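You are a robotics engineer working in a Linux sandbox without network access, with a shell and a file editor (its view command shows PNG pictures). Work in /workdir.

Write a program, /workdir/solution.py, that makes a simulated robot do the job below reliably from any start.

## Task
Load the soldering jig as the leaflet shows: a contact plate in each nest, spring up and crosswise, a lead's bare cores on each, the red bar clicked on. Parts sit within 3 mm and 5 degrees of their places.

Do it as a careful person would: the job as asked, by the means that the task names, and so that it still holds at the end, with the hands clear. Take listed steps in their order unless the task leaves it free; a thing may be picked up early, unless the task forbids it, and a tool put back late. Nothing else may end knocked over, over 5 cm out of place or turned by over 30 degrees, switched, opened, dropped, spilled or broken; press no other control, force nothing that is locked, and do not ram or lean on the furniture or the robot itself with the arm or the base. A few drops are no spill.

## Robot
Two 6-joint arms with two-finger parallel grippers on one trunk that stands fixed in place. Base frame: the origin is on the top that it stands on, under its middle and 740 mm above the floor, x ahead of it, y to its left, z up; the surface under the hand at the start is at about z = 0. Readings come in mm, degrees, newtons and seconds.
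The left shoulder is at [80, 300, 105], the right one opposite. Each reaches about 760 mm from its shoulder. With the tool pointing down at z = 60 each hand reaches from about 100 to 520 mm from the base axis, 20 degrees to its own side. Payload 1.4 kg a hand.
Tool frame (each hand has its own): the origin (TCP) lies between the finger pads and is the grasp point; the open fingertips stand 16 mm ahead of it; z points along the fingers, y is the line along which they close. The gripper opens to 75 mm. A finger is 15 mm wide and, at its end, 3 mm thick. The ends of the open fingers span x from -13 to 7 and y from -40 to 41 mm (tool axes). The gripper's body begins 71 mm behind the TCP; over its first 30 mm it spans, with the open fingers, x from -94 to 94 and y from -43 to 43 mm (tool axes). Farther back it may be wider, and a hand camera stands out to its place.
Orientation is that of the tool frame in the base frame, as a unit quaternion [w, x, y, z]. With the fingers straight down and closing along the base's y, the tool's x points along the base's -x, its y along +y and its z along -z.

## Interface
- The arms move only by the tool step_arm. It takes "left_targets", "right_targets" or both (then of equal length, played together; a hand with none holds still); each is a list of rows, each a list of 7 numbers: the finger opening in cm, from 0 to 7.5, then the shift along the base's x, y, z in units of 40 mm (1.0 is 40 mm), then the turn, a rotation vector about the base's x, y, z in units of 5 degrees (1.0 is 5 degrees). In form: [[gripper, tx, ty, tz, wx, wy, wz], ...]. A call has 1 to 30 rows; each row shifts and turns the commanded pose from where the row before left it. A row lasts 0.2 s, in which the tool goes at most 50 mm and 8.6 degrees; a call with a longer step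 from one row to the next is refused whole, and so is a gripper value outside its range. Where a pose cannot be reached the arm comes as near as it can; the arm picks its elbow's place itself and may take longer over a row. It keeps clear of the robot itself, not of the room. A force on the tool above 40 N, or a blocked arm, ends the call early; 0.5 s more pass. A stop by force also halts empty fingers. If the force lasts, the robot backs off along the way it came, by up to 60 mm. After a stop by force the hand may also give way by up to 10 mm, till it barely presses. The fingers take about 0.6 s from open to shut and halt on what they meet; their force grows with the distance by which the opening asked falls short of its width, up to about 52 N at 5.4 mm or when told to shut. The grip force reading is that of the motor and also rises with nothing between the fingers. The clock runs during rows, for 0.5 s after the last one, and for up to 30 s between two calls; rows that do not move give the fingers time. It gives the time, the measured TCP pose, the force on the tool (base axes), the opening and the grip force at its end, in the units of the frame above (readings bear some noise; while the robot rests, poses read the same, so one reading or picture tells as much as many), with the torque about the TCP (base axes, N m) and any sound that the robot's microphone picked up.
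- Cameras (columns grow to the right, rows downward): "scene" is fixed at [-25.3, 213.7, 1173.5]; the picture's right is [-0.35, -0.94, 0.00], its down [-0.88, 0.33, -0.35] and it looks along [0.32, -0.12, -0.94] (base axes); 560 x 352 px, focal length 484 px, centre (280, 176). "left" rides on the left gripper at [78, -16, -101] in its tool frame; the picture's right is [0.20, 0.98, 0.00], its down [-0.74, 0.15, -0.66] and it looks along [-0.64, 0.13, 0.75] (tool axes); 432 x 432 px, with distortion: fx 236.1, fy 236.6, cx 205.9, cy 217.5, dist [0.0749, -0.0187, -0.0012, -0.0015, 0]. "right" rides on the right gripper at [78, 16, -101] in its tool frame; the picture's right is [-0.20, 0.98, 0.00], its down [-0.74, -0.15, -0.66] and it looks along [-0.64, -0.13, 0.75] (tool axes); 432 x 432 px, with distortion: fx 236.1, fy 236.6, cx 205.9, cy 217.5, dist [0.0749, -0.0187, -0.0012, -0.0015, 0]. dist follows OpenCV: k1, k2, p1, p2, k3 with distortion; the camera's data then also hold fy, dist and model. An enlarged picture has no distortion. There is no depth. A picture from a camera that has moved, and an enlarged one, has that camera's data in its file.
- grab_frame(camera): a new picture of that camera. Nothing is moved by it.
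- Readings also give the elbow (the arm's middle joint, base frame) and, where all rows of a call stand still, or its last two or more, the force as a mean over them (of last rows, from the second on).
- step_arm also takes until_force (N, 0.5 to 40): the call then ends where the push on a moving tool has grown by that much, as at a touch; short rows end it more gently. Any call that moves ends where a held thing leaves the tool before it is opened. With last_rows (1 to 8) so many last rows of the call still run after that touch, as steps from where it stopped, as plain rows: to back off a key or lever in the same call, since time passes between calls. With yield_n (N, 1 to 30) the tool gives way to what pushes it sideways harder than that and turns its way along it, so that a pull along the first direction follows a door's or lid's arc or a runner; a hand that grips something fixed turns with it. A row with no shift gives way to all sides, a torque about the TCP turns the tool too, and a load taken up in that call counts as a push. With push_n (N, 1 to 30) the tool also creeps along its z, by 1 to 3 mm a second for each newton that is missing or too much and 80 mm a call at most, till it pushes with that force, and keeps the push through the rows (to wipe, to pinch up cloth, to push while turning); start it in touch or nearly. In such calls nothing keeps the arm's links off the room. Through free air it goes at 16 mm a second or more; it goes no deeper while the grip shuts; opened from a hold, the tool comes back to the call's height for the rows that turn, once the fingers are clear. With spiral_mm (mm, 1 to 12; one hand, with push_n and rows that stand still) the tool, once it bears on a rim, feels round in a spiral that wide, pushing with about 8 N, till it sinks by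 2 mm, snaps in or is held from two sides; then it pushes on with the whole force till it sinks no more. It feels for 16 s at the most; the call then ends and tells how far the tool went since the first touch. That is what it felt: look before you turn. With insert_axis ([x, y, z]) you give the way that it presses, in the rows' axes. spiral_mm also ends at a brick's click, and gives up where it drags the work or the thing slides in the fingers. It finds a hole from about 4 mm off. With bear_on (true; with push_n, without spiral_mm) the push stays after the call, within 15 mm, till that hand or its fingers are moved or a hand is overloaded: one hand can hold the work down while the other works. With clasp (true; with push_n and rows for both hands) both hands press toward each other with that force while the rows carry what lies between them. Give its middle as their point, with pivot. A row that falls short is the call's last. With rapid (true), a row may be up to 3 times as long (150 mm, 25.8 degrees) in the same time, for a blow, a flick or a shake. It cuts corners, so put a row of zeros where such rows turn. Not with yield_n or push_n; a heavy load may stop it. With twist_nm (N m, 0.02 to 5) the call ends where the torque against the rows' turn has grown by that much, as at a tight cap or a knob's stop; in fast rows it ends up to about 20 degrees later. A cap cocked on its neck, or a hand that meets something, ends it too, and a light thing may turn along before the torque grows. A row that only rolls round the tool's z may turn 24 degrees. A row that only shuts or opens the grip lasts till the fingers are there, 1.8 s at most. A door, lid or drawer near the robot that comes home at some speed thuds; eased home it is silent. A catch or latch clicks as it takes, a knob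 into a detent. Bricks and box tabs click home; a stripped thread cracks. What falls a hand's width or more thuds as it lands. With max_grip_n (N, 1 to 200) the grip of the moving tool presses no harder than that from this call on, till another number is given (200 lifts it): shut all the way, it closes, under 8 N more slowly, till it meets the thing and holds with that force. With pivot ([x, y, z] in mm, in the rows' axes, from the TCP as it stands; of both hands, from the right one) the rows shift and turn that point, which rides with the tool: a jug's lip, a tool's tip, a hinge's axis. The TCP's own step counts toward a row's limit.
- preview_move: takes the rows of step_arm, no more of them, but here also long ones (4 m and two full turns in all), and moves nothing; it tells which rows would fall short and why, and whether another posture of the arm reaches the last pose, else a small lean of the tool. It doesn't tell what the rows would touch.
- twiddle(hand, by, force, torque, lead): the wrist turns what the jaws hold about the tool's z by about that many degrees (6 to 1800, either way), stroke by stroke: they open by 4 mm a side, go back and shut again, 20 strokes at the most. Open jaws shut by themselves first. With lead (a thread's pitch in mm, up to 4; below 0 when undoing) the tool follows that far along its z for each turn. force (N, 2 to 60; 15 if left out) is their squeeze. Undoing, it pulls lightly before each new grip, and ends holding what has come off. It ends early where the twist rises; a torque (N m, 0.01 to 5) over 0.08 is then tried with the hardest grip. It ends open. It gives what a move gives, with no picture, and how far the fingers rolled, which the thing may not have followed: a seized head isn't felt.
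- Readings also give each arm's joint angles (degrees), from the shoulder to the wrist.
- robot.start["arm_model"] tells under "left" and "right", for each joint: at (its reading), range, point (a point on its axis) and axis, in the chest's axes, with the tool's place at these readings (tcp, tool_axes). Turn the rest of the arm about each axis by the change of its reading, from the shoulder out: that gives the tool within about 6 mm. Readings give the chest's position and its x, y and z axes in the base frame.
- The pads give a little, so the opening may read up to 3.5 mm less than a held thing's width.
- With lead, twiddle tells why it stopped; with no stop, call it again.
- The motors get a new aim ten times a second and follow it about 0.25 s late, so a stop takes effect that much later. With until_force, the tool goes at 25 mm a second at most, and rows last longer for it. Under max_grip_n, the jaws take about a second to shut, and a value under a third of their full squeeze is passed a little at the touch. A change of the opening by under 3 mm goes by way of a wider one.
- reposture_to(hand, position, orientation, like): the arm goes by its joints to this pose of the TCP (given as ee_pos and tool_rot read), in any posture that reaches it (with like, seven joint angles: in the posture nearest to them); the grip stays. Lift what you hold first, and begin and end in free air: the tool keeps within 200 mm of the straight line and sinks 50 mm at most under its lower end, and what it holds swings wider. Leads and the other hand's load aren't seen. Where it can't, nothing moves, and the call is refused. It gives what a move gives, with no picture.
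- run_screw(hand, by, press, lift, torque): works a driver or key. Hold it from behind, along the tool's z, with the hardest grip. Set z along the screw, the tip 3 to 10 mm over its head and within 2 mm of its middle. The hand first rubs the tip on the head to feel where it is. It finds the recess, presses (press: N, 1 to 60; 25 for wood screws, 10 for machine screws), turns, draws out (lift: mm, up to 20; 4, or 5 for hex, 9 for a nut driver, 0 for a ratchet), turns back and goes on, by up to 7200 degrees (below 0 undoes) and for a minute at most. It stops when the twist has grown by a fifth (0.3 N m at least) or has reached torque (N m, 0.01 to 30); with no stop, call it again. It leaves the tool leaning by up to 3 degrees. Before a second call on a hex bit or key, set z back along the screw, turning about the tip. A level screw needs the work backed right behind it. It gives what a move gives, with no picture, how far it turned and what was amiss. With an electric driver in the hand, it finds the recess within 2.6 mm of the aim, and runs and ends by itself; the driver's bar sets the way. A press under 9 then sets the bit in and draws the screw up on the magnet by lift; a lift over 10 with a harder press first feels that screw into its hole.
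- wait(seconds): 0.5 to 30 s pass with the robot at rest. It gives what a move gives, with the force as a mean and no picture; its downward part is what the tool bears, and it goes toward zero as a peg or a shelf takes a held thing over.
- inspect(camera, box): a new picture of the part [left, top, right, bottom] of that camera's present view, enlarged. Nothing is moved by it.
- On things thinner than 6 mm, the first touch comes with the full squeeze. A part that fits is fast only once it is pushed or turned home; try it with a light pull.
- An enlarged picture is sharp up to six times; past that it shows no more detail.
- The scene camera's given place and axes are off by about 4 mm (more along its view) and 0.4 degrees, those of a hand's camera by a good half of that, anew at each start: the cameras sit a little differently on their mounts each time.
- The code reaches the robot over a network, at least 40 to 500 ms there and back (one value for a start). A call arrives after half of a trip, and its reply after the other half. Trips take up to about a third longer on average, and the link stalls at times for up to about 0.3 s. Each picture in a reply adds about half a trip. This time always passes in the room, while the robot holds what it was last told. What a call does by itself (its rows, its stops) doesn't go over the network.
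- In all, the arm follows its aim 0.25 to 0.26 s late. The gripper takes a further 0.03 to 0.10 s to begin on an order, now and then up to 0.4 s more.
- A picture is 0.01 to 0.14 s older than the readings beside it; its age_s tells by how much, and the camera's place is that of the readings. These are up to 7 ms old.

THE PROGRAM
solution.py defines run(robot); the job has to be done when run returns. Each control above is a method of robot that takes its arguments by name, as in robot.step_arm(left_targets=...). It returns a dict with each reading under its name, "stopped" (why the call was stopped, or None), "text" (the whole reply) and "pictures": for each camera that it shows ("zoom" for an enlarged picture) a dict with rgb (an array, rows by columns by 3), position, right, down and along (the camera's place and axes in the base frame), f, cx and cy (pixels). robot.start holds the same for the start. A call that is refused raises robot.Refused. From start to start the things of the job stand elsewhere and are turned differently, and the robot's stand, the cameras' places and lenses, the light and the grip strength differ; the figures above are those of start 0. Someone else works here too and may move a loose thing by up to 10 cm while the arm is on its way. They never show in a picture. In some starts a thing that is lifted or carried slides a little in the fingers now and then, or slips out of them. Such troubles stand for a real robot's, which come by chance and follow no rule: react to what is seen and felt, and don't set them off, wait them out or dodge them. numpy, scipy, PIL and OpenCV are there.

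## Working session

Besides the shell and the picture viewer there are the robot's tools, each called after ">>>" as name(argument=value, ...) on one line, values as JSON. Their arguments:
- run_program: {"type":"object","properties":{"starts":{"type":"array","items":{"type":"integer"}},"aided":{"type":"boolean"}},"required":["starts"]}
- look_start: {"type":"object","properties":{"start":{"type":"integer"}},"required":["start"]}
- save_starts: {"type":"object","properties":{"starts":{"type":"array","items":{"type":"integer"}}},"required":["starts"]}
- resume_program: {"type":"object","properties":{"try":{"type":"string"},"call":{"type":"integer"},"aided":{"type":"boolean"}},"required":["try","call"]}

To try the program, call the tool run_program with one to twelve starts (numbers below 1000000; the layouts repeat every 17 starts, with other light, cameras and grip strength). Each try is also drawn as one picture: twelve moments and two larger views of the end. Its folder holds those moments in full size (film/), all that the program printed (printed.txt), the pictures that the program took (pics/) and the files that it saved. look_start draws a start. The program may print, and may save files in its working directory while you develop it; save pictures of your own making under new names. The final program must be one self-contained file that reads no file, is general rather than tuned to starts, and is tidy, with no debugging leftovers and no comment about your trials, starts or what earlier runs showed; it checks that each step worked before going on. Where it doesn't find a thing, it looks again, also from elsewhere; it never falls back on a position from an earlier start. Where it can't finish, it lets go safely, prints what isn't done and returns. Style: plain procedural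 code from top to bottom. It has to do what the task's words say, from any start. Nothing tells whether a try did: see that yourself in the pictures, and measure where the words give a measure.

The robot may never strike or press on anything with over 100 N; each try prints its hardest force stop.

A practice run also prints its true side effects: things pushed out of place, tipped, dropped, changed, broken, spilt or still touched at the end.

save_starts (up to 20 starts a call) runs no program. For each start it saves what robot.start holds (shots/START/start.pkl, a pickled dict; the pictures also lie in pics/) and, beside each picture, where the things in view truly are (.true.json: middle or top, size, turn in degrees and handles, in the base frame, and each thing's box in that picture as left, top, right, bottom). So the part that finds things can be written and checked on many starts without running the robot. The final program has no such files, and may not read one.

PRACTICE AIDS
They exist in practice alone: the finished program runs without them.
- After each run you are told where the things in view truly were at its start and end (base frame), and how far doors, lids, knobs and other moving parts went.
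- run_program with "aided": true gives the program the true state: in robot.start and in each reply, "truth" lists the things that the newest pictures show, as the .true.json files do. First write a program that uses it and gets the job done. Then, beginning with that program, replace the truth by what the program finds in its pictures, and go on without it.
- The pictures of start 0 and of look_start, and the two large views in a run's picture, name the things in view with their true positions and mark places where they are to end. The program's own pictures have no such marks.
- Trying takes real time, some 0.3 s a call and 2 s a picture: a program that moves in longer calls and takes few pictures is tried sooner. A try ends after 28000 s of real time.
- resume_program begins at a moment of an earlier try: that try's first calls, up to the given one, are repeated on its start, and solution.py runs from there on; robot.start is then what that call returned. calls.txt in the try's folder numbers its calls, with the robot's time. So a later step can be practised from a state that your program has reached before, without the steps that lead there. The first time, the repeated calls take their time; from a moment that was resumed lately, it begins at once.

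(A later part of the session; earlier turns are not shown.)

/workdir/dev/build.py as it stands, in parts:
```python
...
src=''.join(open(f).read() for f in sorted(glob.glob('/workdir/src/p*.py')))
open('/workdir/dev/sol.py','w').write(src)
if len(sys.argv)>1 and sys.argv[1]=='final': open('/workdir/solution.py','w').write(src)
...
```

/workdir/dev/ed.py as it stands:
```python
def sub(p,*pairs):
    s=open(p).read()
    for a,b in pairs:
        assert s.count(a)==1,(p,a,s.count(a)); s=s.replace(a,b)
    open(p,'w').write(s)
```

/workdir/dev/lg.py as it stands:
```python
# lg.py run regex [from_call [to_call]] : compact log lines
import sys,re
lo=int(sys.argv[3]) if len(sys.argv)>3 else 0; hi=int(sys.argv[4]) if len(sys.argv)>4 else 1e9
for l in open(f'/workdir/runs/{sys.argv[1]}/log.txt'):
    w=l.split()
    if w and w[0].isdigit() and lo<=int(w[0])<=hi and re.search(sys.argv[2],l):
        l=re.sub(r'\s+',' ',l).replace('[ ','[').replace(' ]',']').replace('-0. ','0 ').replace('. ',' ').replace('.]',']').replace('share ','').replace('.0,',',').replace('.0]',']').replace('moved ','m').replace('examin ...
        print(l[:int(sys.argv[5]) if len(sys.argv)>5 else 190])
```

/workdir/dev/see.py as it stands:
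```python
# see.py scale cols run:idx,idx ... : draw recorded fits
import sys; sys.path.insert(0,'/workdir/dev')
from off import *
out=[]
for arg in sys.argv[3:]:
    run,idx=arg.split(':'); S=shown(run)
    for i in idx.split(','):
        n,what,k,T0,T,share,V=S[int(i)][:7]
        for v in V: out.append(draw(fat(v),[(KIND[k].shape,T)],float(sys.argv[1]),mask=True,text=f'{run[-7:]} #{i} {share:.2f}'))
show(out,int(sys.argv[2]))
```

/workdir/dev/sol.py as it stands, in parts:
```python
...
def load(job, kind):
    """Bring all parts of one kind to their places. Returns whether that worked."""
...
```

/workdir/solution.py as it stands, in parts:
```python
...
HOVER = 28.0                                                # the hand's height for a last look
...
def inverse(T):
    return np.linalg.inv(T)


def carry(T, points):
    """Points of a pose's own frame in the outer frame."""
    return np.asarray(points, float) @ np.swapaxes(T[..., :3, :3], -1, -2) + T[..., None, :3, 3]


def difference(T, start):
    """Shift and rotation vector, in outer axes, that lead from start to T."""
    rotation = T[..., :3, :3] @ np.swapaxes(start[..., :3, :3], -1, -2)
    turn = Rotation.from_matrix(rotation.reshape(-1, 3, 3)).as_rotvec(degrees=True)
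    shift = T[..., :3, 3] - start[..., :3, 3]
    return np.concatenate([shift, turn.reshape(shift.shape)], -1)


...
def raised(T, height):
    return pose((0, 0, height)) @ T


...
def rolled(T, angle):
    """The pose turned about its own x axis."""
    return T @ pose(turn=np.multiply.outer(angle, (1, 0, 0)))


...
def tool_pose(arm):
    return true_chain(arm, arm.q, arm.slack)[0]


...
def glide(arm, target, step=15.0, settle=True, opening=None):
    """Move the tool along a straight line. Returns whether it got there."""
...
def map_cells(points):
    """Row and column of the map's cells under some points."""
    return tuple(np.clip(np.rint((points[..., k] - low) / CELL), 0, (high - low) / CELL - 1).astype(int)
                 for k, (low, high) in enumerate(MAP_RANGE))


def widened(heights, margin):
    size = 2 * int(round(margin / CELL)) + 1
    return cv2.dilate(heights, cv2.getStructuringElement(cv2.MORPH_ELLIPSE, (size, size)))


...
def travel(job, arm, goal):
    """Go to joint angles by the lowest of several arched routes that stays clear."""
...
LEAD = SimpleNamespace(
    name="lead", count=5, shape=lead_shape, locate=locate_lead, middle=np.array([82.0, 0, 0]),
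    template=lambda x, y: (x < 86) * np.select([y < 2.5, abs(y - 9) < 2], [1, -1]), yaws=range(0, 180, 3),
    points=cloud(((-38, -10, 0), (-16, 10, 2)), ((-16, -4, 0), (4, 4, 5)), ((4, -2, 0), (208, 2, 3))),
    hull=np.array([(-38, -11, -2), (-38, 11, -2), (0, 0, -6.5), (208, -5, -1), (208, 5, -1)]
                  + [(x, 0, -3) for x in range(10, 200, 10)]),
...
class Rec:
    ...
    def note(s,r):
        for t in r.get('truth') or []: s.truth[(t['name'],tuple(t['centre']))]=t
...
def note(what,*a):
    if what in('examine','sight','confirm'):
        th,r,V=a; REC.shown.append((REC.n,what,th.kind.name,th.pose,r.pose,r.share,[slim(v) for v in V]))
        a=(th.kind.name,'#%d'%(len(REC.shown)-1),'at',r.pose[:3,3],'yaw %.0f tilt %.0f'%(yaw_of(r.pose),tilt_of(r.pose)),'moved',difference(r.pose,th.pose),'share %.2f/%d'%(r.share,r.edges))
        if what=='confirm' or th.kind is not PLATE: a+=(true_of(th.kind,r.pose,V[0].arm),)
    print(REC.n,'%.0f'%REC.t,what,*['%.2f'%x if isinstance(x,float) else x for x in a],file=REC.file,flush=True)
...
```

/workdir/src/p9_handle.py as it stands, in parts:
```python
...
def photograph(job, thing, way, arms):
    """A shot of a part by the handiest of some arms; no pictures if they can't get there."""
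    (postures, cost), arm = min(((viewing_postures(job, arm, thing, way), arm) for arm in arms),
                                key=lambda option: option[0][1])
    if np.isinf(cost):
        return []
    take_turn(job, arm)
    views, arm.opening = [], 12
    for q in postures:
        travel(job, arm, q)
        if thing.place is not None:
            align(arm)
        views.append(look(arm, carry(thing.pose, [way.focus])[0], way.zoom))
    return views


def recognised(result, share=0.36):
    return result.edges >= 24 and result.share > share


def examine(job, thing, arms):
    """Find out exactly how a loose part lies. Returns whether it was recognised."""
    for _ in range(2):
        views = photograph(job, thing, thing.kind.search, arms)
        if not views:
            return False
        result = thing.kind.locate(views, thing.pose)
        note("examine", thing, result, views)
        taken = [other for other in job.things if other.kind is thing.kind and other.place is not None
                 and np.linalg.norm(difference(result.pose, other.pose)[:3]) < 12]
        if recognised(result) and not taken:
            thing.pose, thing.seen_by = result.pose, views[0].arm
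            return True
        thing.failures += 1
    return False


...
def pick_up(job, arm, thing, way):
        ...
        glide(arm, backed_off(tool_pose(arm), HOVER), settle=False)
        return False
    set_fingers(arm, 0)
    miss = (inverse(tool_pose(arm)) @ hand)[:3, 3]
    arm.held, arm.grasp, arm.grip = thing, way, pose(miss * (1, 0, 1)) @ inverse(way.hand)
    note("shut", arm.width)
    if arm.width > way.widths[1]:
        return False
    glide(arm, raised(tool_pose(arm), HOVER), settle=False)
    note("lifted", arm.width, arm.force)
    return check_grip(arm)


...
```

```bash
cd /workdir; python3 dev/lg.py 024_start52 'lead|shut|lifted|grasp|!' 345 470 170 | head -48
```

```text
346 1001 sight lead #61 at [-92.7 0.3 27.8] yaw 0 tilt 0 m[-0.1 0.1 -0.5 0 0 -0.1] 0.63/89 TRUE [366, 150, 27] y-90.0 t0 
349 1011 cf lead #62 at [-92.6 -1 27.8] yaw 0 tilt 1 m[0.2 -1 0.3 0.4 0.4 0.1] 0.57/70 TRUE [366, 150, 27] y-90.0 t0 
353 1028 ex lead #63 at [-81.6 348.7 21.9] yaw -5 tilt 1 m[-161.1 15.3 1.9 -0.8 0.2 -178.9] 1.07/332 TRUE [378, 490, 21] y-95.0 t0 
353 1028 plan lead left 1 3.63 [-92.8 -50 27.5] tilt 0 [58.6 0 11.3 0 10 -0] 16 
355 1041 sight lead #64 at [-82.3 347.8 21.7] yaw -5 tilt 1 m[-0.7 -0.9 -0.2 0 0 -0.2] 0.72/86 TRUE [378, 490, 21] y-95.0 t0 
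356 1048 at grasp [0.7 -0.5 0.2] [1.3 0.9 0.5] 
357 1051 shut 5.00 
358 1053 lifted 5.00 [-0.4 -0.5 -1.7] 
359 1053 sight lead #65 at [-81.1 348.8 48] yaw -5 tilt 0 m[0.4 0.1 0.2 0 -0.3 0.1] 0.66/72 TRUE [379, 491, 48] y-95.0 t1 
362 1060 sight lead #66 at [-93.6 -50.4 61.1] yaw -1 tilt 1 m[0 0.1 -0.3 0 -0.5 -0] 0.65/72 TRUE [365, 98, 63] y-90.0 t1 
371 1089 sight lead #67 at [-92.5 -49.6 28.6] yaw -0 tilt 0 m[0 0 -0.1 0 0 -0] 0.70/72 TRUE [366, 100, 29] y-90.0 t1 
375 1098 sight lead #68 at [-92.9 -50.1 28.2] yaw -0 tilt 0 m[-0.3 -0.4 -0.4 0 0.1 0.1] 0.60/87 TRUE [366, 100, 27] y-90.0 t0 
378 1107 cf lead #69 at [-92.5 -51.1 28] yaw 0 tilt 0 m[0.3 -1.1 0.5 0 0.2 0.1] 0.57/71 TRUE [366, 100, 27] y-90.0 t0 
382 1123 ex lead #70 at [17 221.5 21.9] yaw 174 tilt 0 m[-0.5 -1.9 1.9 0 0.1 -0.2] 1.01/334 TRUE [312, 380, 21] y84.0 t1 
382 1123 plan lead left None 13.32 [-217.6 429.5 6.5] tilt 1 [111.5 0 10.7 0 0 180] 16 
384 1141 sight lead #71 at [18.5 220.8 21.7] yaw 174 tilt 0 m[1.5 -0.7 -0.2 0 0.1 -0.1] 0.63/67 TRUE [312, 380, 21] y84.0 t1 
385 1148 at grasp [0.4 -0.6 -0] [0.6 0.1 -0.3] 
386 1150 shut 5.30 
387 1153 lifted 5.30 [0 -0.9 -1.9] 
388 1153 sight lead #72 at [16.7 221.2 48.8] yaw 174 tilt 1 m[1.1 0.2 1.9 -0.1 -0.6 0.1] 0.66/40 TRUE [309, 380, 47] y84.0 t1 
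390 1161 sight lead #73 at [-213.1 427.4 41.9] yaw -60 tilt 1 m[0.1 0.1 0.5 0.1 0.1 -0.1] 0.70/39 TRUE [207, 503, 38] y-150.0 t0 
395 1176 sight lead #74 at [-216.1 428.6 7.1] yaw -60 tilt 2 m[-4 1 0.6 0 0 0.1] 0.37/73 TRUE [208, 504, 22] y-150.0 t2 
395 1176 plan lead left 0 2.46 [-92.8 -100 27.5] tilt 0 [58.6 0.4 11.3 -2 10 -0.2] 16 
397 1188 sight lead #75 at [-209.3 424.8 19.1] yaw -60 tilt 3 m[6.8 -3.8 12 1.5 0.9 -0.1] 0.56/86 TRUE [208, 504, 22] y-150.0 t2 
398 1195 at grasp [0.5 -1.2 0.4] [-0.7 -1.2 -0.2] 
399 1197 shut 5.20 
400 1200 lifted 5.20 [-1.4 -0.4 -3.4] 
401 1200 sight lead #76 at [-210.3 422.1 46] yaw -59 tilt 2 m[-0.1 1.2 3.2 0.6 0.3 0.4] 0.59/72 TRUE [209, 501, 47] y-149.0 t1 
404 1207 sight lead #77 at [-85.9 -99.8 62.1] yaw -0 tilt 1 m[0 0.1 0.4 0 0 -0] 0.59/73 TRUE [373, 49, 67] y-90.0 t2 
415 1242 sight lead #78 at [-91.5 -99.5 33.5] yaw 0 tilt 1 m[0.1 0 0.3 0 0.3 -0] 0.62/71 TRUE [367, 50, 37] y-90.0 t1 
420 1258 sight lead #79 at [-91.3 -99.5 33.2] yaw -0 tilt 0 m[0 0.1 0.5 0 0.4 -0.1] 0.60/73 TRUE [368, 50, 37] y-90.0 t1 
429 1285 sight lead #80 at [-92.6 -100 28.8] yaw 0 tilt 1 m[0 -0.1 0.3 0 0.2 0] 0.59/71 TRUE [366, 49, 32] y-90.0 t1 
433 1293 sight lead #81 at [-92.7 -99.7 28.1] yaw -0 tilt 1 m[-0.2 0.3 -0.7 0 0 -0.1] 0.64/93 TRUE [366, 50, 27] y-90.0 t0 
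436 1302 cf lead #82 at [-92.8 -101 27.5] yaw 0 tilt 1 m[0 -1 0 0.6 0.2 0.1] 0.60/70 TRUE [366, 50, 27] y-90.0 t0 
454 1344 cf lead #88 at [-91.8 99.4 27.6] yaw 0 tilt 0 m[1 -0.6 0.1 0.4 0.2 0.1] 0.61/70 TRUE [366, 250, 27] y-90.0 t0 
457 1351 cf lead #89 at [-93.2 49.2 27.5] yaw 0 tilt 1 m[-0.4 -0.8 0 -0.7 0.1 0.1] 0.56/70 TRUE [366, 200, 27] y-90.0 t0 
460 1358 cf lead #90 at [-92.5 -1 27.5] yaw 0 tilt 1 m[0.3 -1 0 0.4 0.3 0.2] 0.52/69 TRUE [366, 150, 27] y-90.0 t0 
463 1364 cf lead #91 at [-92.7 -51.1 27.7] yaw 0 tilt 0 m[0.1 -1.1 0.2 0.4 0.2 0.2] 0.55/69 TRUE [366, 100, 27] y-90.0 t0 
466 1386 cf lead #92 at [-92 -101.1 27] yaw 0 tilt 0 m[0.8 -1.1 -0.5 -0.2 0.1 0.1] 0.67/69 TRUE [366, 50, 27] y-90.0 t0 
```

```bash
cd /workdir; python3 dev/see.py 1.1 3 024_start52:70,71,72,73,74; python3 - <<'EOF'
import json,glob
for s in range(17):
    T={}
    for f in glob.glob(f'/workdir/shots/{s}/**/*.true.json',recursive=True):
        d=json.load(open(f)); d=d if isinstance(d,list) else d.get('things',d)
        for t in d: T[(t['name'],tuple(t['centre']))]=t
    print(s,[(t['name'][:8],[int(c) for c in t['centre']],int(t['yaw'])) for t in T.values() if 'rack' in t['name'] or 'stripped' in t['name']])
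print([t for t in T.values() if 'rack' in t['name']])
EOF
```

```text
0 [('stripped', [287, 460, 5], -38), ('stripped', [411, 379, 21], -74), ('stripped', [256, 30, 17], 177), ('stripped', [443, 43, 17], 2), ('stripped', [371, 254, 20], -84), ('lead rac', [423, 334, 11], -74)]
1 [('stripped', [432, 581, 5], -86), ('stripped', [378, 490, 21], -95), ('stripped', [374, 443, 21], -95), ('stripped', [312, 381, 21], 83), ('stripped', [272, 324, 8], -87), ('lead rac', [373, 443, 11], -95)]
2 [('stripped', [256, 501, 5], 112), ('stripped', [366, 453, 21], -76), ('stripped', [377, 408, 21], -76), ('stripped', [389, 362, 21], -76), ('stripped', [382, 275, 5], -91), ('lead rac', [377, 407, 11], -76)]
3 [('stripped', [341, 627, 21], -90), ('stripped', [341, 701, 5], 92), ('stripped', [341, 533, 21], -90), ('stripped', [341, 486, 21], -90), ('stripped', [340, 439, 21], -90), ('lead rac', [340, 533, 11], -90)]
4 [('stripped', [310, 660, 21], -88), ('stripped', [260, 725, 5], 83), ('stripped', [314, 519, 21], -88), ('stripped', [316, 472, 21], -88), ('lead rac', [312, 566, 11], -88)]
5 [('stripped', [272, 741, 5], 105), ('stripped', [367, 619, 21], -97), ('stripped', [246, 296, 17], 169), ('stripped', [355, 525, 21], -97), ('stripped', [349, 479, 21], -97), ('lead rac', [360, 572, 11], -97)]
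6 [('stripped', [230, 394, 5], -57), ('stripped', [222, 73, 5], 91), ('stripped', [239, 212, 21], -94), ('stripped', [236, 166, 21], -94), ('lead rac', [238, 212, 11], -94)]
7 [('stripped', [291, 641, 5], -87), ('stripped', [293, 486, 21], -89), ('stripped', [294, 439, 21], -89), ('stripped', [295, 392, 21], -89), ('lead rac', [292, 486, 11], -89)]
8 [('stripped', [322, 731, 5], -55), ('stripped', [306, 598, 21], -92), ('stripped', [305, 551, 21], -92), ('stripped', [303, 504, 21], -92), ('stripped', [372, 285, 17], 180), ('lead rac', [304, 551, 11], -92)]
9 [('stripped', [357, 632, 21], -93), ('stripped', [355, 585, 21], -93), ('stripped', [287, 765, 5], 49), ('stripped', [350, 491, 21], -93), ('stripped', [278, 391, 16], 120), ('lead rac', [352, 538, 11], -93)]
10 [('stripped', [140, 520, 5], 10), ('stripped', [256, 385, 21], -75), ('stripped', [268, 339, 21], -75), ('stripped', [280, 294, 21], -75), ('stripped', [208, 25, 17], -177), ('lead rac', [268, 339, 11], -75)]
11 [('stripped', [321, 540, 5], -70), ('stripped', [354, 393, 21], -87), ('stripped', [357, 346, 21], -87), ('stripped', [283, 260, 19], -68), ('lead rac', [356, 346, 11], -87)]
12 [('stripped', [288, 727, 5], -47), ('stripped', [364, 557, 21], -82), ('stripped', [370, 510, 21], -82), ('stripped', [292, 426, 5], 87), ('lead rac', [363, 557, 11], -82)]
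13 [('stripped', [214, 652, 5], 55), ('stripped', [320, 502, 21], -99), ('stripped', [313, 456, 21], -99), ('stripped', [306, 409, 21], -99), ('stripped', [299, 363, 21], -99), ('lead rac', [312, 456, 11], -99)]
14 [('stripped', [409, 752, 5], -50), ('stripped', [414, 621, 21], -89), ('stripped', [415, 574, 21], -89), ('stripped', [416, 527, 21], -89), ('stripped', [313, 302, 17], 0), ('lead rac', [414, 574, 11], -89)]
15 [('stripped', [319, 682, 5], -96), ('stripped', [342, 565, 21], -97), ('stripped', [336, 518, 21], -97), ('stripped', [330, 472, 21], -97), ('stripped', [245, 365, 5], -90), ('lead rac', [336, 518, 11], -97)]
16 [('stripped', [309, 418, 5], -87), ('stripped', [391, 306, 21], -92), ('stripped', [389, 259, 21], -92), ('stripped', [388, 212, 21], -92), ('stripped', [303, 7, 17], 169), ('lead rac', [389, 259, 11], -92)]
[{'name': 'lead rack', 'centre': [389.0, 259.0, 11.0], 'size': [224.0, 130.0, 22.0], 'yaw': -92.0, 'tilt': 0, 'foot_top_z': [0.0, 22.0], 'box': [-24, -19, 332, 192]}]
```

View /workdir/tmp/m.png

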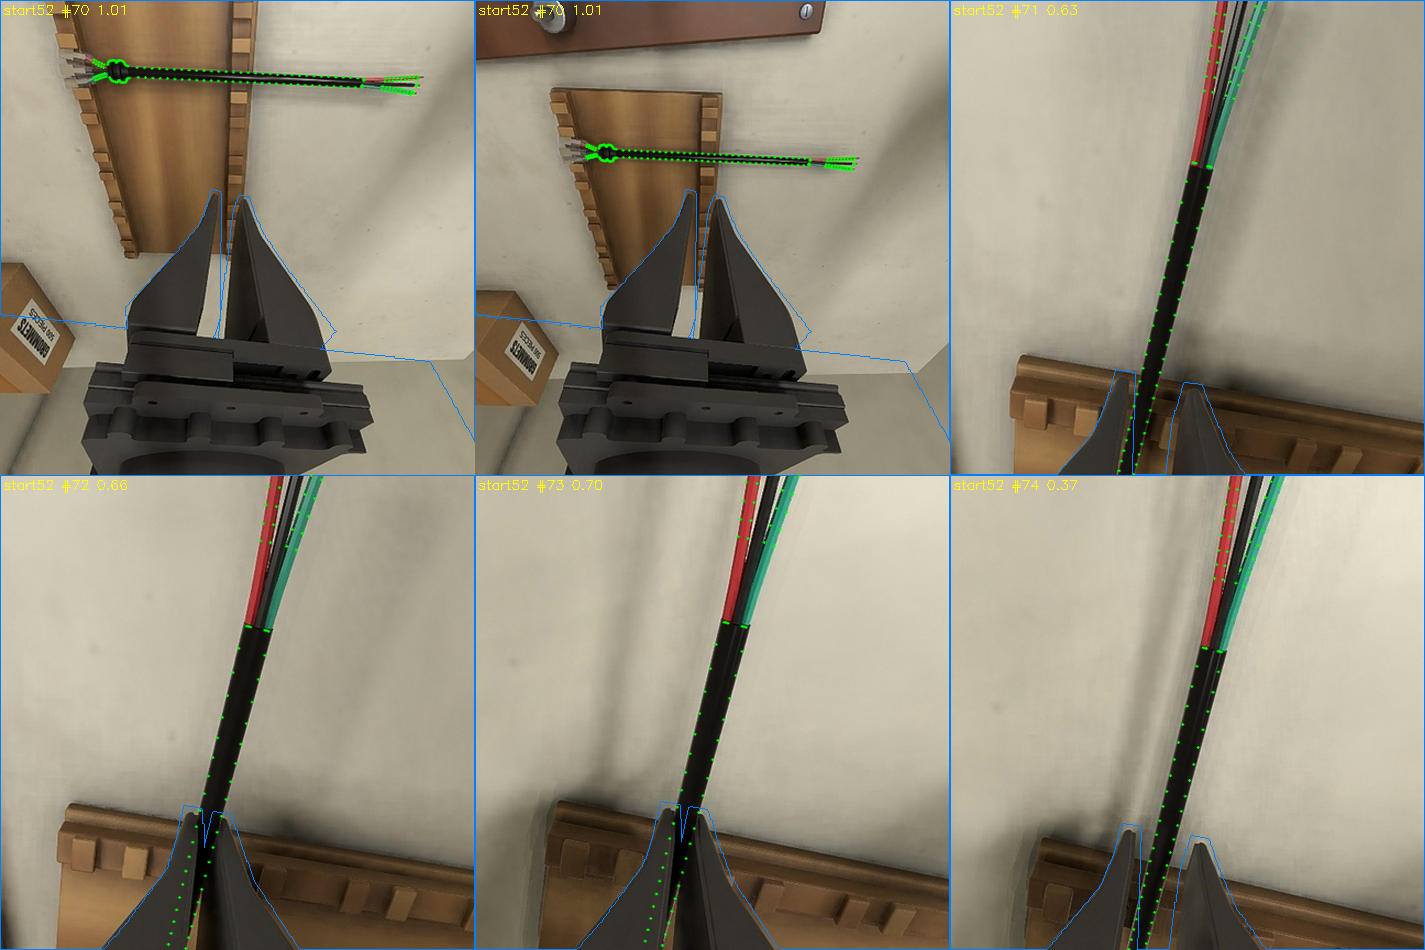

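```bash
cd /workdir; python3 - <<'EOF'
import sys; sys.path.insert(0,'/workdir/dev')
from ed import sub
sub('/workdir/src/p9_handle.py',
('''    for q in postures:
        travel(job, arm, q)
''','''    for q in postures:
        if not travel(job, arm, q):
            return []
'''),
('''    for _ in range(2):
        views = photograph(job, thing, thing.kind.search, arms)
        if not views:
            return False
        result = thing.kind.locate(views, thing.pose)
        note("examine", thing, result, views)
        taken = [other for other in job.things if other.kind is thing.kind and other.place is not None
                 and np.linalg.norm(difference(result.pose, other.pose)[:3]) < 12]
        if recognised(result) and not taken:
            thing.pose, thing.seen_by = result.pose, views[0].arm
            return True
''','''    for _ in range(2):
        views = photograph(job, thing, thing.kind.search, arms)
        if views:
            result = thing.kind.locate(views, thing.pose)
            note("examine", thing, result, views)
            taken = [other for other in job.things if other.kind is thing.kind and other.place is not None
                     and np.linalg.norm(difference(result.pose, other.pose)[:3]) < 12]
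            if recognised(result) and not taken:
                thing.pose, thing.seen_by = result.pose, views[0].arm
                return True
'''),
('''    glide(arm, raised(tool_pose(arm), HOVER), settle=False)
    note("lifted"''','''    lifted = raised(tool_pose(arm), HOVER)
    if thing.kind is LEAD and widened(job.boards, 10)[map_cells(carry(thing.pose, [(-8, 0, 0)]))].any():
        # Spades that lie between the rack's teeth can jam there. Rocking the lead frees them.
        note("rock")
        for height, roll in ((5, 22), (11, -22)):
            glide(arm, raised(rolled(thing.pose, roll), height) @ inverse(arm.grip), settle=False)
    glide(arm, lifted, settle=False)
    note("lifted"'''))
EOF
python3 dev/build.py dev t_job; python3 -c "import ast;ast.parse(open('solution.py').read())"
(while true; do echo "$(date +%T) $(free -m | awk '/Mem/{print $3,$7}') $(ps -eo rss,pcpu,comm --sort=-rss | head -5 | tail -4 | awk '{printf "%d/%s/%s ",$1/1024,$2,$3}')"; sleep 120; done > tmp/mem.txt 2>&1 &)
```

```text
(no output)
```

>>> run_program(starts=[69,70,73,77,82,84], aided=true)

```text
start 69: the program ran to its end; ended at 1195 s after 651 calls; force stops 0; side effects: none; picture: runs/025_start69/film.png
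truly, at the start (base frame, mm): riveted contact plate middle [352.0, 183.0, 19.0], turned -148.0 degrees; stripped lead middle [432.0, 581.0, 5.0], turned -86.0 degrees; riveted contact plate middle [363.0, 91.0, 19.0], turned 86.0 degrees; stripped lead middle [378.0, 490.0, 21.0], turned -95.0 degrees; riveted contact plate middle [319.0, 23.0, 19.0], turned 54.0 degrees; stripped lead middle [374.0, 443.0, 21.0], turned -95.0 degrees; riveted contact plate middle [225.0, -123.0, 7.0], turned 136.0 degrees; stripped lead middle [312.0, 381.0, 21.0], turned 83.0 degrees; riveted contact plate middle [260.0, 27.0, 19.0], turned 155.0 degrees; stripped lead middle [272.0, 324.0, 8.0], turned -87.0 degrees; clamp bar middle [222.0, -201.0, 14.0], turned 180.0 degrees; lead rack middle [373.0, 443.0, 11.0], turned -95.0 degrees; plate board middle [420.0, -115.0, 9.0], turned -90.0 degrees; plate board middle [320.0, -115.0, 9.0], turned -90.0 degrees; shut rosin tin middle [630.0, -360.0, 11.0], turned -65.0 degrees; half-used wire spool middle [660.0, -250.0, 14.0], turned 110.0 degrees
truly, at the end (base frame, mm): riveted contact plate middle [496.0, 150.0, 29.0], turned -180.0 degrees; stripped lead middle [366.0, 250.0, 27.0], turned -90.0 degrees; riveted contact plate middle [496.0, 99.0, 29.0], turned 180.0 degrees; stripped lead middle [366.0, 100.0, 27.0], turned -90.0 degrees; riveted contact plate middle [496.0, 50.0, 29.0], turned -180.0 degrees; stripped lead middle [366.0, 150.0, 27.0], turned -90.0 degrees; riveted contact plate middle [495.0, 250.0, 29.0], turned -180.0 degrees; stripped lead middle [366.0, 50.0, 27.0], turned -90.0 degrees; riveted contact plate middle [496.0, 201.0, 29.0], turned -180.0 degrees; stripped lead middle [366.0, 200.0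, 27.0], turned -90.0 degrees; clamp bar middle [399.0, 150.0, 45.0], turned -90.0 degrees; lead rack middle [372.0, 445.0, 11.0], turned -95.0 degrees; plate board middle [320.0, -115.0, 9.0], turned -90.0 degrees
The jig is loaded and the bar has clicked on.

start 70: the program ran to its end; ended at 1132 s after 574 calls; force stops 0; side effects: none; picture: runs/025_start70/film.png
truly, at the start (base frame, mm): riveted contact plate middle [390.0, -122.0, 7.0], turned 15.0 degrees; stripped lead middle [366.0, 453.0, 21.0], turned -76.0 degrees; stripped lead middle [377.0, 408.0, 21.0], turned -76.0 degrees; stripped lead middle [389.0, 362.0, 21.0], turned -76.0 degrees; riveted contact plate middle [394.0, -398.0, 7.0], turned 28.0 degrees; stripped lead middle [382.0, 275.0, 5.0], turned -91.0 degrees; clamp bar middle [373.0, -348.0, 14.0], turned 0.0 degrees; plate board middle [370.0, -215.0, 9.0], turned -90.0 degrees; lead rack middle [377.0, 407.0, 11.0], turned -76.0 degrees; plate board middle [270.0, -215.0, 9.0], turned -90.0 degrees; half-used wire spool middle [610.0, -350.0, 14.0], turned 110.0 degrees; shut rosin tin middle [580.0, -460.0, 11.0], turned -65.0 degrees; leaflet middle [592.0, 34.0, 133.0], turned -92.0 degrees; taped grommet carton middle [600.0, 550.0, 43.0], turned -94.0 degrees
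truly, at the end (base frame, mm): riveted contact plate middle [446.0, 0.0, 29.0], turned -179.0 degrees; stripped lead middle [316.0, -50.0, 27.0], turned -90.0 degrees; riveted contact plate middle [445.0, 151.0, 29.0], turned -180.0 degrees; stripped lead middle [316.0, 50.0, 27.0], turned -90.0 degrees; riveted contact plate middle [445.0, 99.0, 29.0], turned 180.0 degrees; stripped lead middle [316.0, 0.0, 27.0], turned -90.0 degrees; riveted contact plate middle [446.0, 50.0, 29.0], turned 180.0 degrees; stripped lead middle [316.0, 100.0, 27.0], turned -90.0 degrees; riveted contact plate middle [446.0, -51.0, 29.0], turned 180.0 degrees; stripped lead middle [316.0, 150.0, 27.0], turned -90.0 degrees; clamp bar middle [349.0, 50.0, 45.0], turned 90.0 degrees; lead rack middle [376.0, 407.0, 11.0], turned -76.0 degrees; plate board middle [270.0, -215.0, 9.0], turned -90.0 degrees; plate board middle [370.0, -215.0, 9.0], turned -90.0 degrees; shut rosin tin middle [580.0, -460.0, 11.0], turned -65.0 degrees; taped grommet carton middle [600.0, 550.0, 43.0], turned -94.0 degrees
The jig is loaded and the bar has clicked on.

start 73: the program ran to its end; ended at 1283 s after 797 calls; force stops 0; side effects: none; picture: runs/025_start73/film.png
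truly, at the start (base frame, mm): riveted contact plate middle [241.0, 52.0, 7.0], turned -120.0 degrees; stripped lead middle [272.0, 741.0, 5.0], turned 105.0 degrees; riveted contact plate middle [372.0, -11.0, 7.0], turned 47.0 degrees; stripped lead middle [367.0, 619.0, 21.0], turned -97.0 degrees; riveted contact plate middle [470.0, 127.0, 19.0], turned 1.0 degrees; stripped lead middle [246.0, 296.0, 17.0], turned 169.0 degrees; riveted contact plate middle [453.0, 204.0, 19.0], turned 139.0 degrees; stripped lead middle [355.0, 525.0, 21.0], turned -97.0 degrees; riveted contact plate middle [421.0, 47.0, 7.0], turned -81.0 degrees; stripped lead middle [349.0, 479.0, 21.0], turned -97.0 degrees; clamp bar middle [225.0, -164.0, 14.0], turned -11.0 degrees; leaflet middle [635.0, 264.0, 133.0], turned -89.0 degrees; shut rosin tin middle [630.0, -260.0, 11.0], turned -65.0 degrees; plate board middle [428.0, -40.0, 9.0], turned -85.0 degrees; lead rack middle [360.0, 572.0, 11.0], turned -97.0 degrees; plate board middle [320.0, -15.0, 9.0], turned -90.0 degrees
truly, at the end (base frame, mm): stripped lead middle [366.0, 250.0, 27.0], turned -90.0 degrees; riveted contact plate middle [496.0, 300.0, 29.0], turned -180.0 degrees; stripped lead middle [366.0, 150.0, 27.0], turned -90.0 degrees; riveted contact plate middle [496.0, 149.0, 29.0], turned -180.0 degrees; stripped lead middle [366.0, 300.0, 27.0], turned -90.0 degrees; riveted contact plate middle [496.0, 200.0, 29.0], turned 180.0 degrees; stripped lead middle [366.0, 200.0, 27.0], turned -90.0 degrees; riveted contact plate middle [496.0, 251.0, 29.0], turned -180.0 degrees; stripped lead middle [366.0, 350.0, 27.0], turned -90.0 degrees; clamp bar middle [225.0, -164.0, 14.0], turned -11.0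 degrees; lead rack middle [360.0, 572.0, 11.0], turned -97.0 degrees; plate board middle [320.0, -15.0, 9.0], turned -90.0 degrees; plate board middle [428.0, -40.0, 9.0], turned -85.0 degrees; shut rosin tin middle [630.0, -260.0, 11.0], turned -65.0 degrees; half-used wire spool middle [660.0, -150.0, 14.0], turned 110.0 degrees
Not done: the bar is not on.

start 77: the program ran to its end; ended at 937 s after 531 calls; force stops 0; side effects: none; picture: runs/025_start77/film.png
truly, at the start (base frame, mm): riveted contact plate middle [402.0, -123.0, 7.0], turned -145.0 degrees; stripped lead middle [357.0, 632.0, 21.0], turned -93.0 degrees; riveted contact plate middle [366.0, 261.0, 19.0], turned 147.0 degrees; stripped lead middle [355.0, 585.0, 21.0], turned -93.0 degrees; riveted contact plate middle [395.0, -30.0, 7.0], turned -92.0 degrees; stripped lead middle [287.0, 765.0, 5.0], turned 49.0 degrees; riveted contact plate middle [463.0, 198.0, 19.0], turned 57.0 degrees; stripped lead middle [350.0, 491.0, 21.0], turned -93.0 degrees; riveted contact plate middle [503.0, 2.0, 7.0], turned 173.0 degrees; stripped lead middle [278.0, 391.0, 16.0], turned 120.0 degrees; clamp bar middle [179.0, -227.0, 14.0], turned -88.0 degrees; leaflet middle [637.0, 275.0, 133.0], turned -91.0 degrees; shut rosin tin middle [630.0, -260.0, 11.0], turned -65.0 degrees; lead rack middle [352.0, 538.0, 11.0], turned -93.0 degrees; plate board middle [424.0, -1.0, 9.0], turned -74.0 degrees; plate board middle [320.0, -15.0, 9.0], turned -90.0 degrees
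truly, at the end (base frame, mm): riveted contact plate middle [495.0, 150.0, 29.0], turned 179.0 degrees; stripped lead middle [357.0, 632.0, 21.0], turned -93.0 degrees; riveted contact plate middle [495.0, 250.0, 29.0], turned -180.0 degrees; stripped lead middle [355.0, 585.0, 21.0], turned -93.0 degrees; riveted contact plate middle [496.0, 201.0, 29.0], turned -180.0 degrees; stripped lead middle [287.0, 765.0, 5.0], turned 49.0 degrees; riveted contact plate middle [496.0, 349.0, 29.0], turned -180.0 degrees; stripped lead middle [350.0, 491.0, 21.0], turned -93.0 degrees; riveted contact plate middle [592.0, -92.0, 7.0], turned -121.0 degrees; stripped lead middle [278.0, 391.0, 16.0], turned 120.0 degrees; clamp bar middle [179.0, -227.0, 14.0], turned -88.0 degrees; lead rack middle [352.0, 538.0, 11.0], turned -93.0 degrees; leaflet middle [637.0, 275.0, 133.0], turned -91.0 degrees
Not done: not every plate is in its place, and the bar is not on.

start 82: the program ran to its end; ended at 772 s after 484 calls; force stops 0; side effects: none; picture: runs/025_start82/film.png
truly, at the start (base frame, mm): stripped lead middle [409.0, 752.0, 5.0], turned -50.0 degrees; riveted contact plate middle [384.0, 162.0, 19.0], turned -69.0 degrees; stripped lead middle [414.0, 621.0, 21.0], turned -89.0 degrees; riveted contact plate middle [255.0, -100.0, 7.0], turned 94.0 degrees; stripped lead middle [415.0, 574.0, 21.0], turned -89.0 degrees; riveted contact plate middle [253.0, 141.0, 19.0], turned -139.0 degrees; stripped lead middle [416.0, 527.0, 21.0], turned -89.0 degrees; riveted contact plate middle [355.0, 62.0, 7.0], turned -176.0 degrees; stripped lead middle [313.0, 302.0, 17.0], turned 0.0 degrees; clamp bar middle [390.0, -212.0, 14.0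], turned -5.0 degrees; lead rack middle [414.0, 574.0, 11.0], turned -89.0 degrees; shut rosin tin middle [630.0, -260.0, 11.0], turned -65.0 degrees; plate board middle [420.0, -15.0, 9.0], turned -90.0 degrees; plate board middle [320.0, -15.0, 9.0], turned -90.0 degrees; half-used wire spool middle [660.0, -150.0, 14.0], turned 110.0 degrees
truly, at the end (base frame, mm): riveted contact plate middle [495.0, 250.0, 29.0], turned 179.0 degrees; stripped lead middle [366.0, 150.0, 27.0], turned -90.0 degrees; stripped lead middle [366.0, 200.0, 27.0], turned -90.0 degrees; riveted contact plate middle [495.0, 300.0, 29.0], turned -180.0 degrees; stripped lead middle [366.0, 250.0, 27.0], turned -90.0 degrees; riveted contact plate middle [495.0, 201.0, 29.0], turned -180.0 degrees; stripped lead middle [366.0, 350.0, 27.0], turned -90.0 degrees; riveted contact plate middle [495.0, 350.0, 29.0], turned -180.0 degrees; stripped lead middle [366.0, 300.0, 27.0], turned -90.0 degrees; clamp bar middle [399.0, 250.0, 45.0], turned -90.0 degrees; lead rack middle [414.0, 574.0, 11.0], turned -89.0 degrees
The jig is loaded and the bar has clicked on.

start 84: the simulator could not run this start; take another
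```

```bash
cd /workdir; cat tmp/mem.txt; grep -c "NO ROUTE" runs/025_*/log.txt; grep -c "cannot carry" runs/025_*/log.txt; python3 dev/lg.py 025_start73 '.' 600 800 170 | grep -v align | head -60
```

```text
21:35:56 441 3545 13/0.9/python3.13 13/0.7/process_api 3/0.0/ps 3/0.0/awk 
21:37:56 998 2989 153/9.2/python3.13 153/9.5/python3.13 153/9.8/python3.13 153/9.8/python3.13 
21:39:56 1672 2314 257/14.5/python3.13 254/13.7/python3.13 249/13.9/python3.13 248/13.2/python3.13 
21:41:57 2860 1126 478/17.0/python3.13 457/17.4/python3.13 450/17.0/python3.13 435/17.7/python3.13 
21:43:57 2872 1114 478/20.2/python3.13 457/17.4/python3.13 450/17.2/python3.13 435/18.9/python3.13 
21:45:57 2859 1127 478/20.7/python3.13 457/17.2/python3.13 456/18.0/python3.13 450/17.8/python3.13 
21:47:57 2868 1118 478/21.5/python3.13 457/18.1/python3.13 456/19.3/python3.13 451/17.0/python3.13 
21:49:57 2865 1121 478/19.1/python3.13 457/17.0/python3.13 451/16.2/python3.13 435/17.9/python3.13 
21:51:57 2871 1115 478/18.5/python3.13 457/16.5/python3.13 451/16.2/python3.13 448/29.1/python3.13 
21:53:57 2531 1455 482/17.3/python3.13 478/17.3/python3.13 457/15.6/python3.13 448/27.1/python3.13 
21:55:57 2473 1513 478/16.8/python3.13 461/15.3/python3.13 439/16.5/python3.13 436/18.2/python3.13 
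21:57:57 2080 1906 478/15.7/python3.13 461/15.2/python3.13 440/16.8/python3.13 431/25.5/python3.13 
21:59:57 2126 1860 479/16.5/python3.13 478/15.1/python3.13 460/15.1/python3.13 431/24.6/python3.13 
22:01:57 1263 2723 460/15.2/python3.13 431/23.3/python3.13 17/0.8/process_api 15/0.5/python3.13 
22:03:58 837 3150 431/22.2/python3.13 16/0.8/process_api 15/0.5/python3.13 15/0.6/python3.13 
22:05:58 829 3157 432/21.3/python3.13 15/0.5/python3.13 15/0.8/process_api 13/0.9/python3.13 
runs/025_start69/log.txt:8
runs/025_start70/log.txt:5
runs/025_start73/log.txt:15
runs/025_start77/log.txt:0
runs/025_start82/log.txt:0
runs/025_start84/log.txt:31
runs/025_start69/log.txt:0
runs/025_start70/log.txt:0
runs/025_start73/log.txt:0
runs/025_start77/log.txt:0
runs/025_start82/log.txt:0
runs/025_start84/log.txt:0
600 962 spotted b[-112 -422 12]0.56 l[-92 4 28]0.49 p[136 -30 12]0.63 p[144 46 12]0.59 p[62 118 4]0.50 p[44 -26 12]0.50 p[146 104 12]0.47 p[-74 116 4]0.45 
603 979 ex plate #93 at [50.8 -50.7 18.2] yaw -93 tilt 94 m[6.8 -24.7 7.7 60.5 -79.5 -59.2] 0.38/69 
603 979 checkpoint 
604 991 NO ROUTE right [-49.4 -3 105 69.5 90.1 0.1] [8.1 -14.6 121.8 69.5 76.5 101.1] False 
604 991 NO ROUTE right [-49.4 -3 105 69.5 90.1 0.1] [8.1 -14.6 121.8 69.5 76.5 101.1] False 
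665 1063 spotted b[-104 -424 12]0.55 l[-92 4 28]0.49 
669 1077 ex bar #94 at [-150.7 -414.5 2.7] yaw 169 tilt 1 m[-46.7 9.5 2.7 -0.7 0.4 1] 0.72/384 TRUE [225, -164, 14] y-11.0 t0 
669 1077 checkpoint 
669 1077 plan bar left 1 5.37 [21.8 0 31.7] tilt 0 [2.6 0 29.1 0 10 0] 28 
669 1077 NO ROUTE right [37.2 -4.3 106.9 75.4 90.9 -49.9] [-50 -3 105 70 90 0] False 
670 1085 ! None ['left hand out of reach, approached as far as the arm can: row 20 (row 20: the arm would meet the other arm; short by 39.0 mm and 7.0 degrees)'] None 
670 1085 NO ROUTE right [37.2 -4.3 106.9 75.4 90.9 -49.9] [-50 -3 105 70 90 0] False 
671 1087 ! None ['left hand out of reach, approached as far as the arm can: row 1 (row 1: the arm would meet the other arm; short by 25.0 mm and 5.0 degrees)'] None 
671 1087 NO ROUTE right [37.2 -4.3 106.9 75.4 90.9 -49.9] [-50 -3 105 70 90 0] False 
681 1103 ! None ['left hand out of reach, approached as far as the arm can: row 3 (row 3: the arm would meet the other arm; short by 22.0 mm and 1.0 degrees)'] None 
682 1104 ! None ['left hand out of reach, approached as far as the arm can: row 1 (row 1: the arm would meet the other arm; short by 32.0 mm and 6.0 degrees)'] None 
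683 1105 ! None ['left hand out of reach, approached as far as the arm can: row 1 (row 1: the arm would meet the other arm; short by 33.0 mm and 6.0 degrees)'] None 
684 1106 ! None ['left hand out of reach, approached as far as the arm can: row 1 (row 1: the arm would meet the other arm; short by 37.0 mm and 7.0 degrees)'] None 
685 1107 ! None ['left hand out of reach, approached as far as the arm can: row 1 (row 1: the arm would meet the other arm; short by 25.0 mm and 5.0 degrees)'] None 
686 1108 ! None ['left hand out of reach, approached as far as the arm can: row 1 (row 1: the arm would meet the other arm; short by 31.0 mm and 6.0 degrees)'] None 
687 1108 ! None ['left hand out of reach, approached as far as the arm can: row 1 (row 1: the arm would meet the other arm; short by 31.0 mm and 5.0 degrees)'] None 
688 1109 ! None ['left hand out of reach, approached as far as the arm can: row 1 (row 1: the arm would meet the other arm; short by 31.0 mm and 6.0 degrees)'] None 
689 1110 ! None ['left hand out of reach, approached as far as the arm can: row 1 (row 1: the arm would meet the other arm; short by 31.0 mm and 5.0 degrees)'] None 
690 1111 ! None ['left hand out of reach, approached as far as the arm can: row 1 (row 1: the arm would meet the other arm; short by 31.0 mm and 5.0 degrees)'] None 
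691 1112 ! None ['left hand out of reach, approached as far as the arm can: row 1 (row 1: the arm would meet the other arm; short by 40.0 mm and 5.0 degrees)'] None 
723 1153 spotted b[-104 -424 12]0.55 l[-92 4 28]0.49 p[140 -26 4]0.66 p[146 46 12]0.60 p[44 -28 12]0.51 p[62 118 4]0.49 p[-74 116 4]0.47 
726 1171 ex plate #95 at [51.4 -52.3 16.5] yaw 89 tilt 98 m[7.4 -24.3 6 -87.6 -66.7 77.1] 0.41/81 
726 1171 checkpoint 
727 1184 NO ROUTE right [-49.6 -2.4 104.4 69.9 90.2 0.2] [7.3 -12.8 120.5 69.3 76.5 100.2] False 
727 1184 NO ROUTE right [-49.6 -2.4 104.4 69.9 90.2 0.2] [32.9 -6.6 108.4 68.2 78.2 -53.4] False 
790 1257 spotted b[-104 -424 12]0.56 l[-92 0 28]0.48 
794 1268 ex bar #96 at [-150.6 -414.6 1.7] yaw 169 tilt 1 m[-46.6 9.4 1.7 -1 0 0.8] 0.66/386 TRUE [225, -164, 14] y-11.0 t0 
794 1268 checkpoint 
794 1268 plan bar left 1 5.30 [21.8 0 31.7] tilt 0 [2.6 0 29.1 0 10 0] 28 
794 1268 NO ROUTE right [37.4 -3.5 106.2 75.5 90.7 -49.2] [-50 -3 105 70 90 0] False 
795 1277 ! None ['left hand out of reach, approached as far as the arm can: row 22 (row 22: the arm would meet the other arm; short by 26.0 mm and 5.0 degrees)'] None 
795 1277 NO ROUTE right [37.4 -3.5 106.2 75.5 90.7 -49.2] [-50 -3 105 70 90 0] False 
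796 1278 ! None ['left hand out of reach, approached as far as the arm can: row 1 (row 1: the arm would meet the other arm; short by 39.0 mm and 2.0 degrees)'] None 
797 1283 NO ROUTE right [37.4 -3.5 106.2 75.5 90.7 -49.2] [-50 -3 105 70 90 0] False 
```

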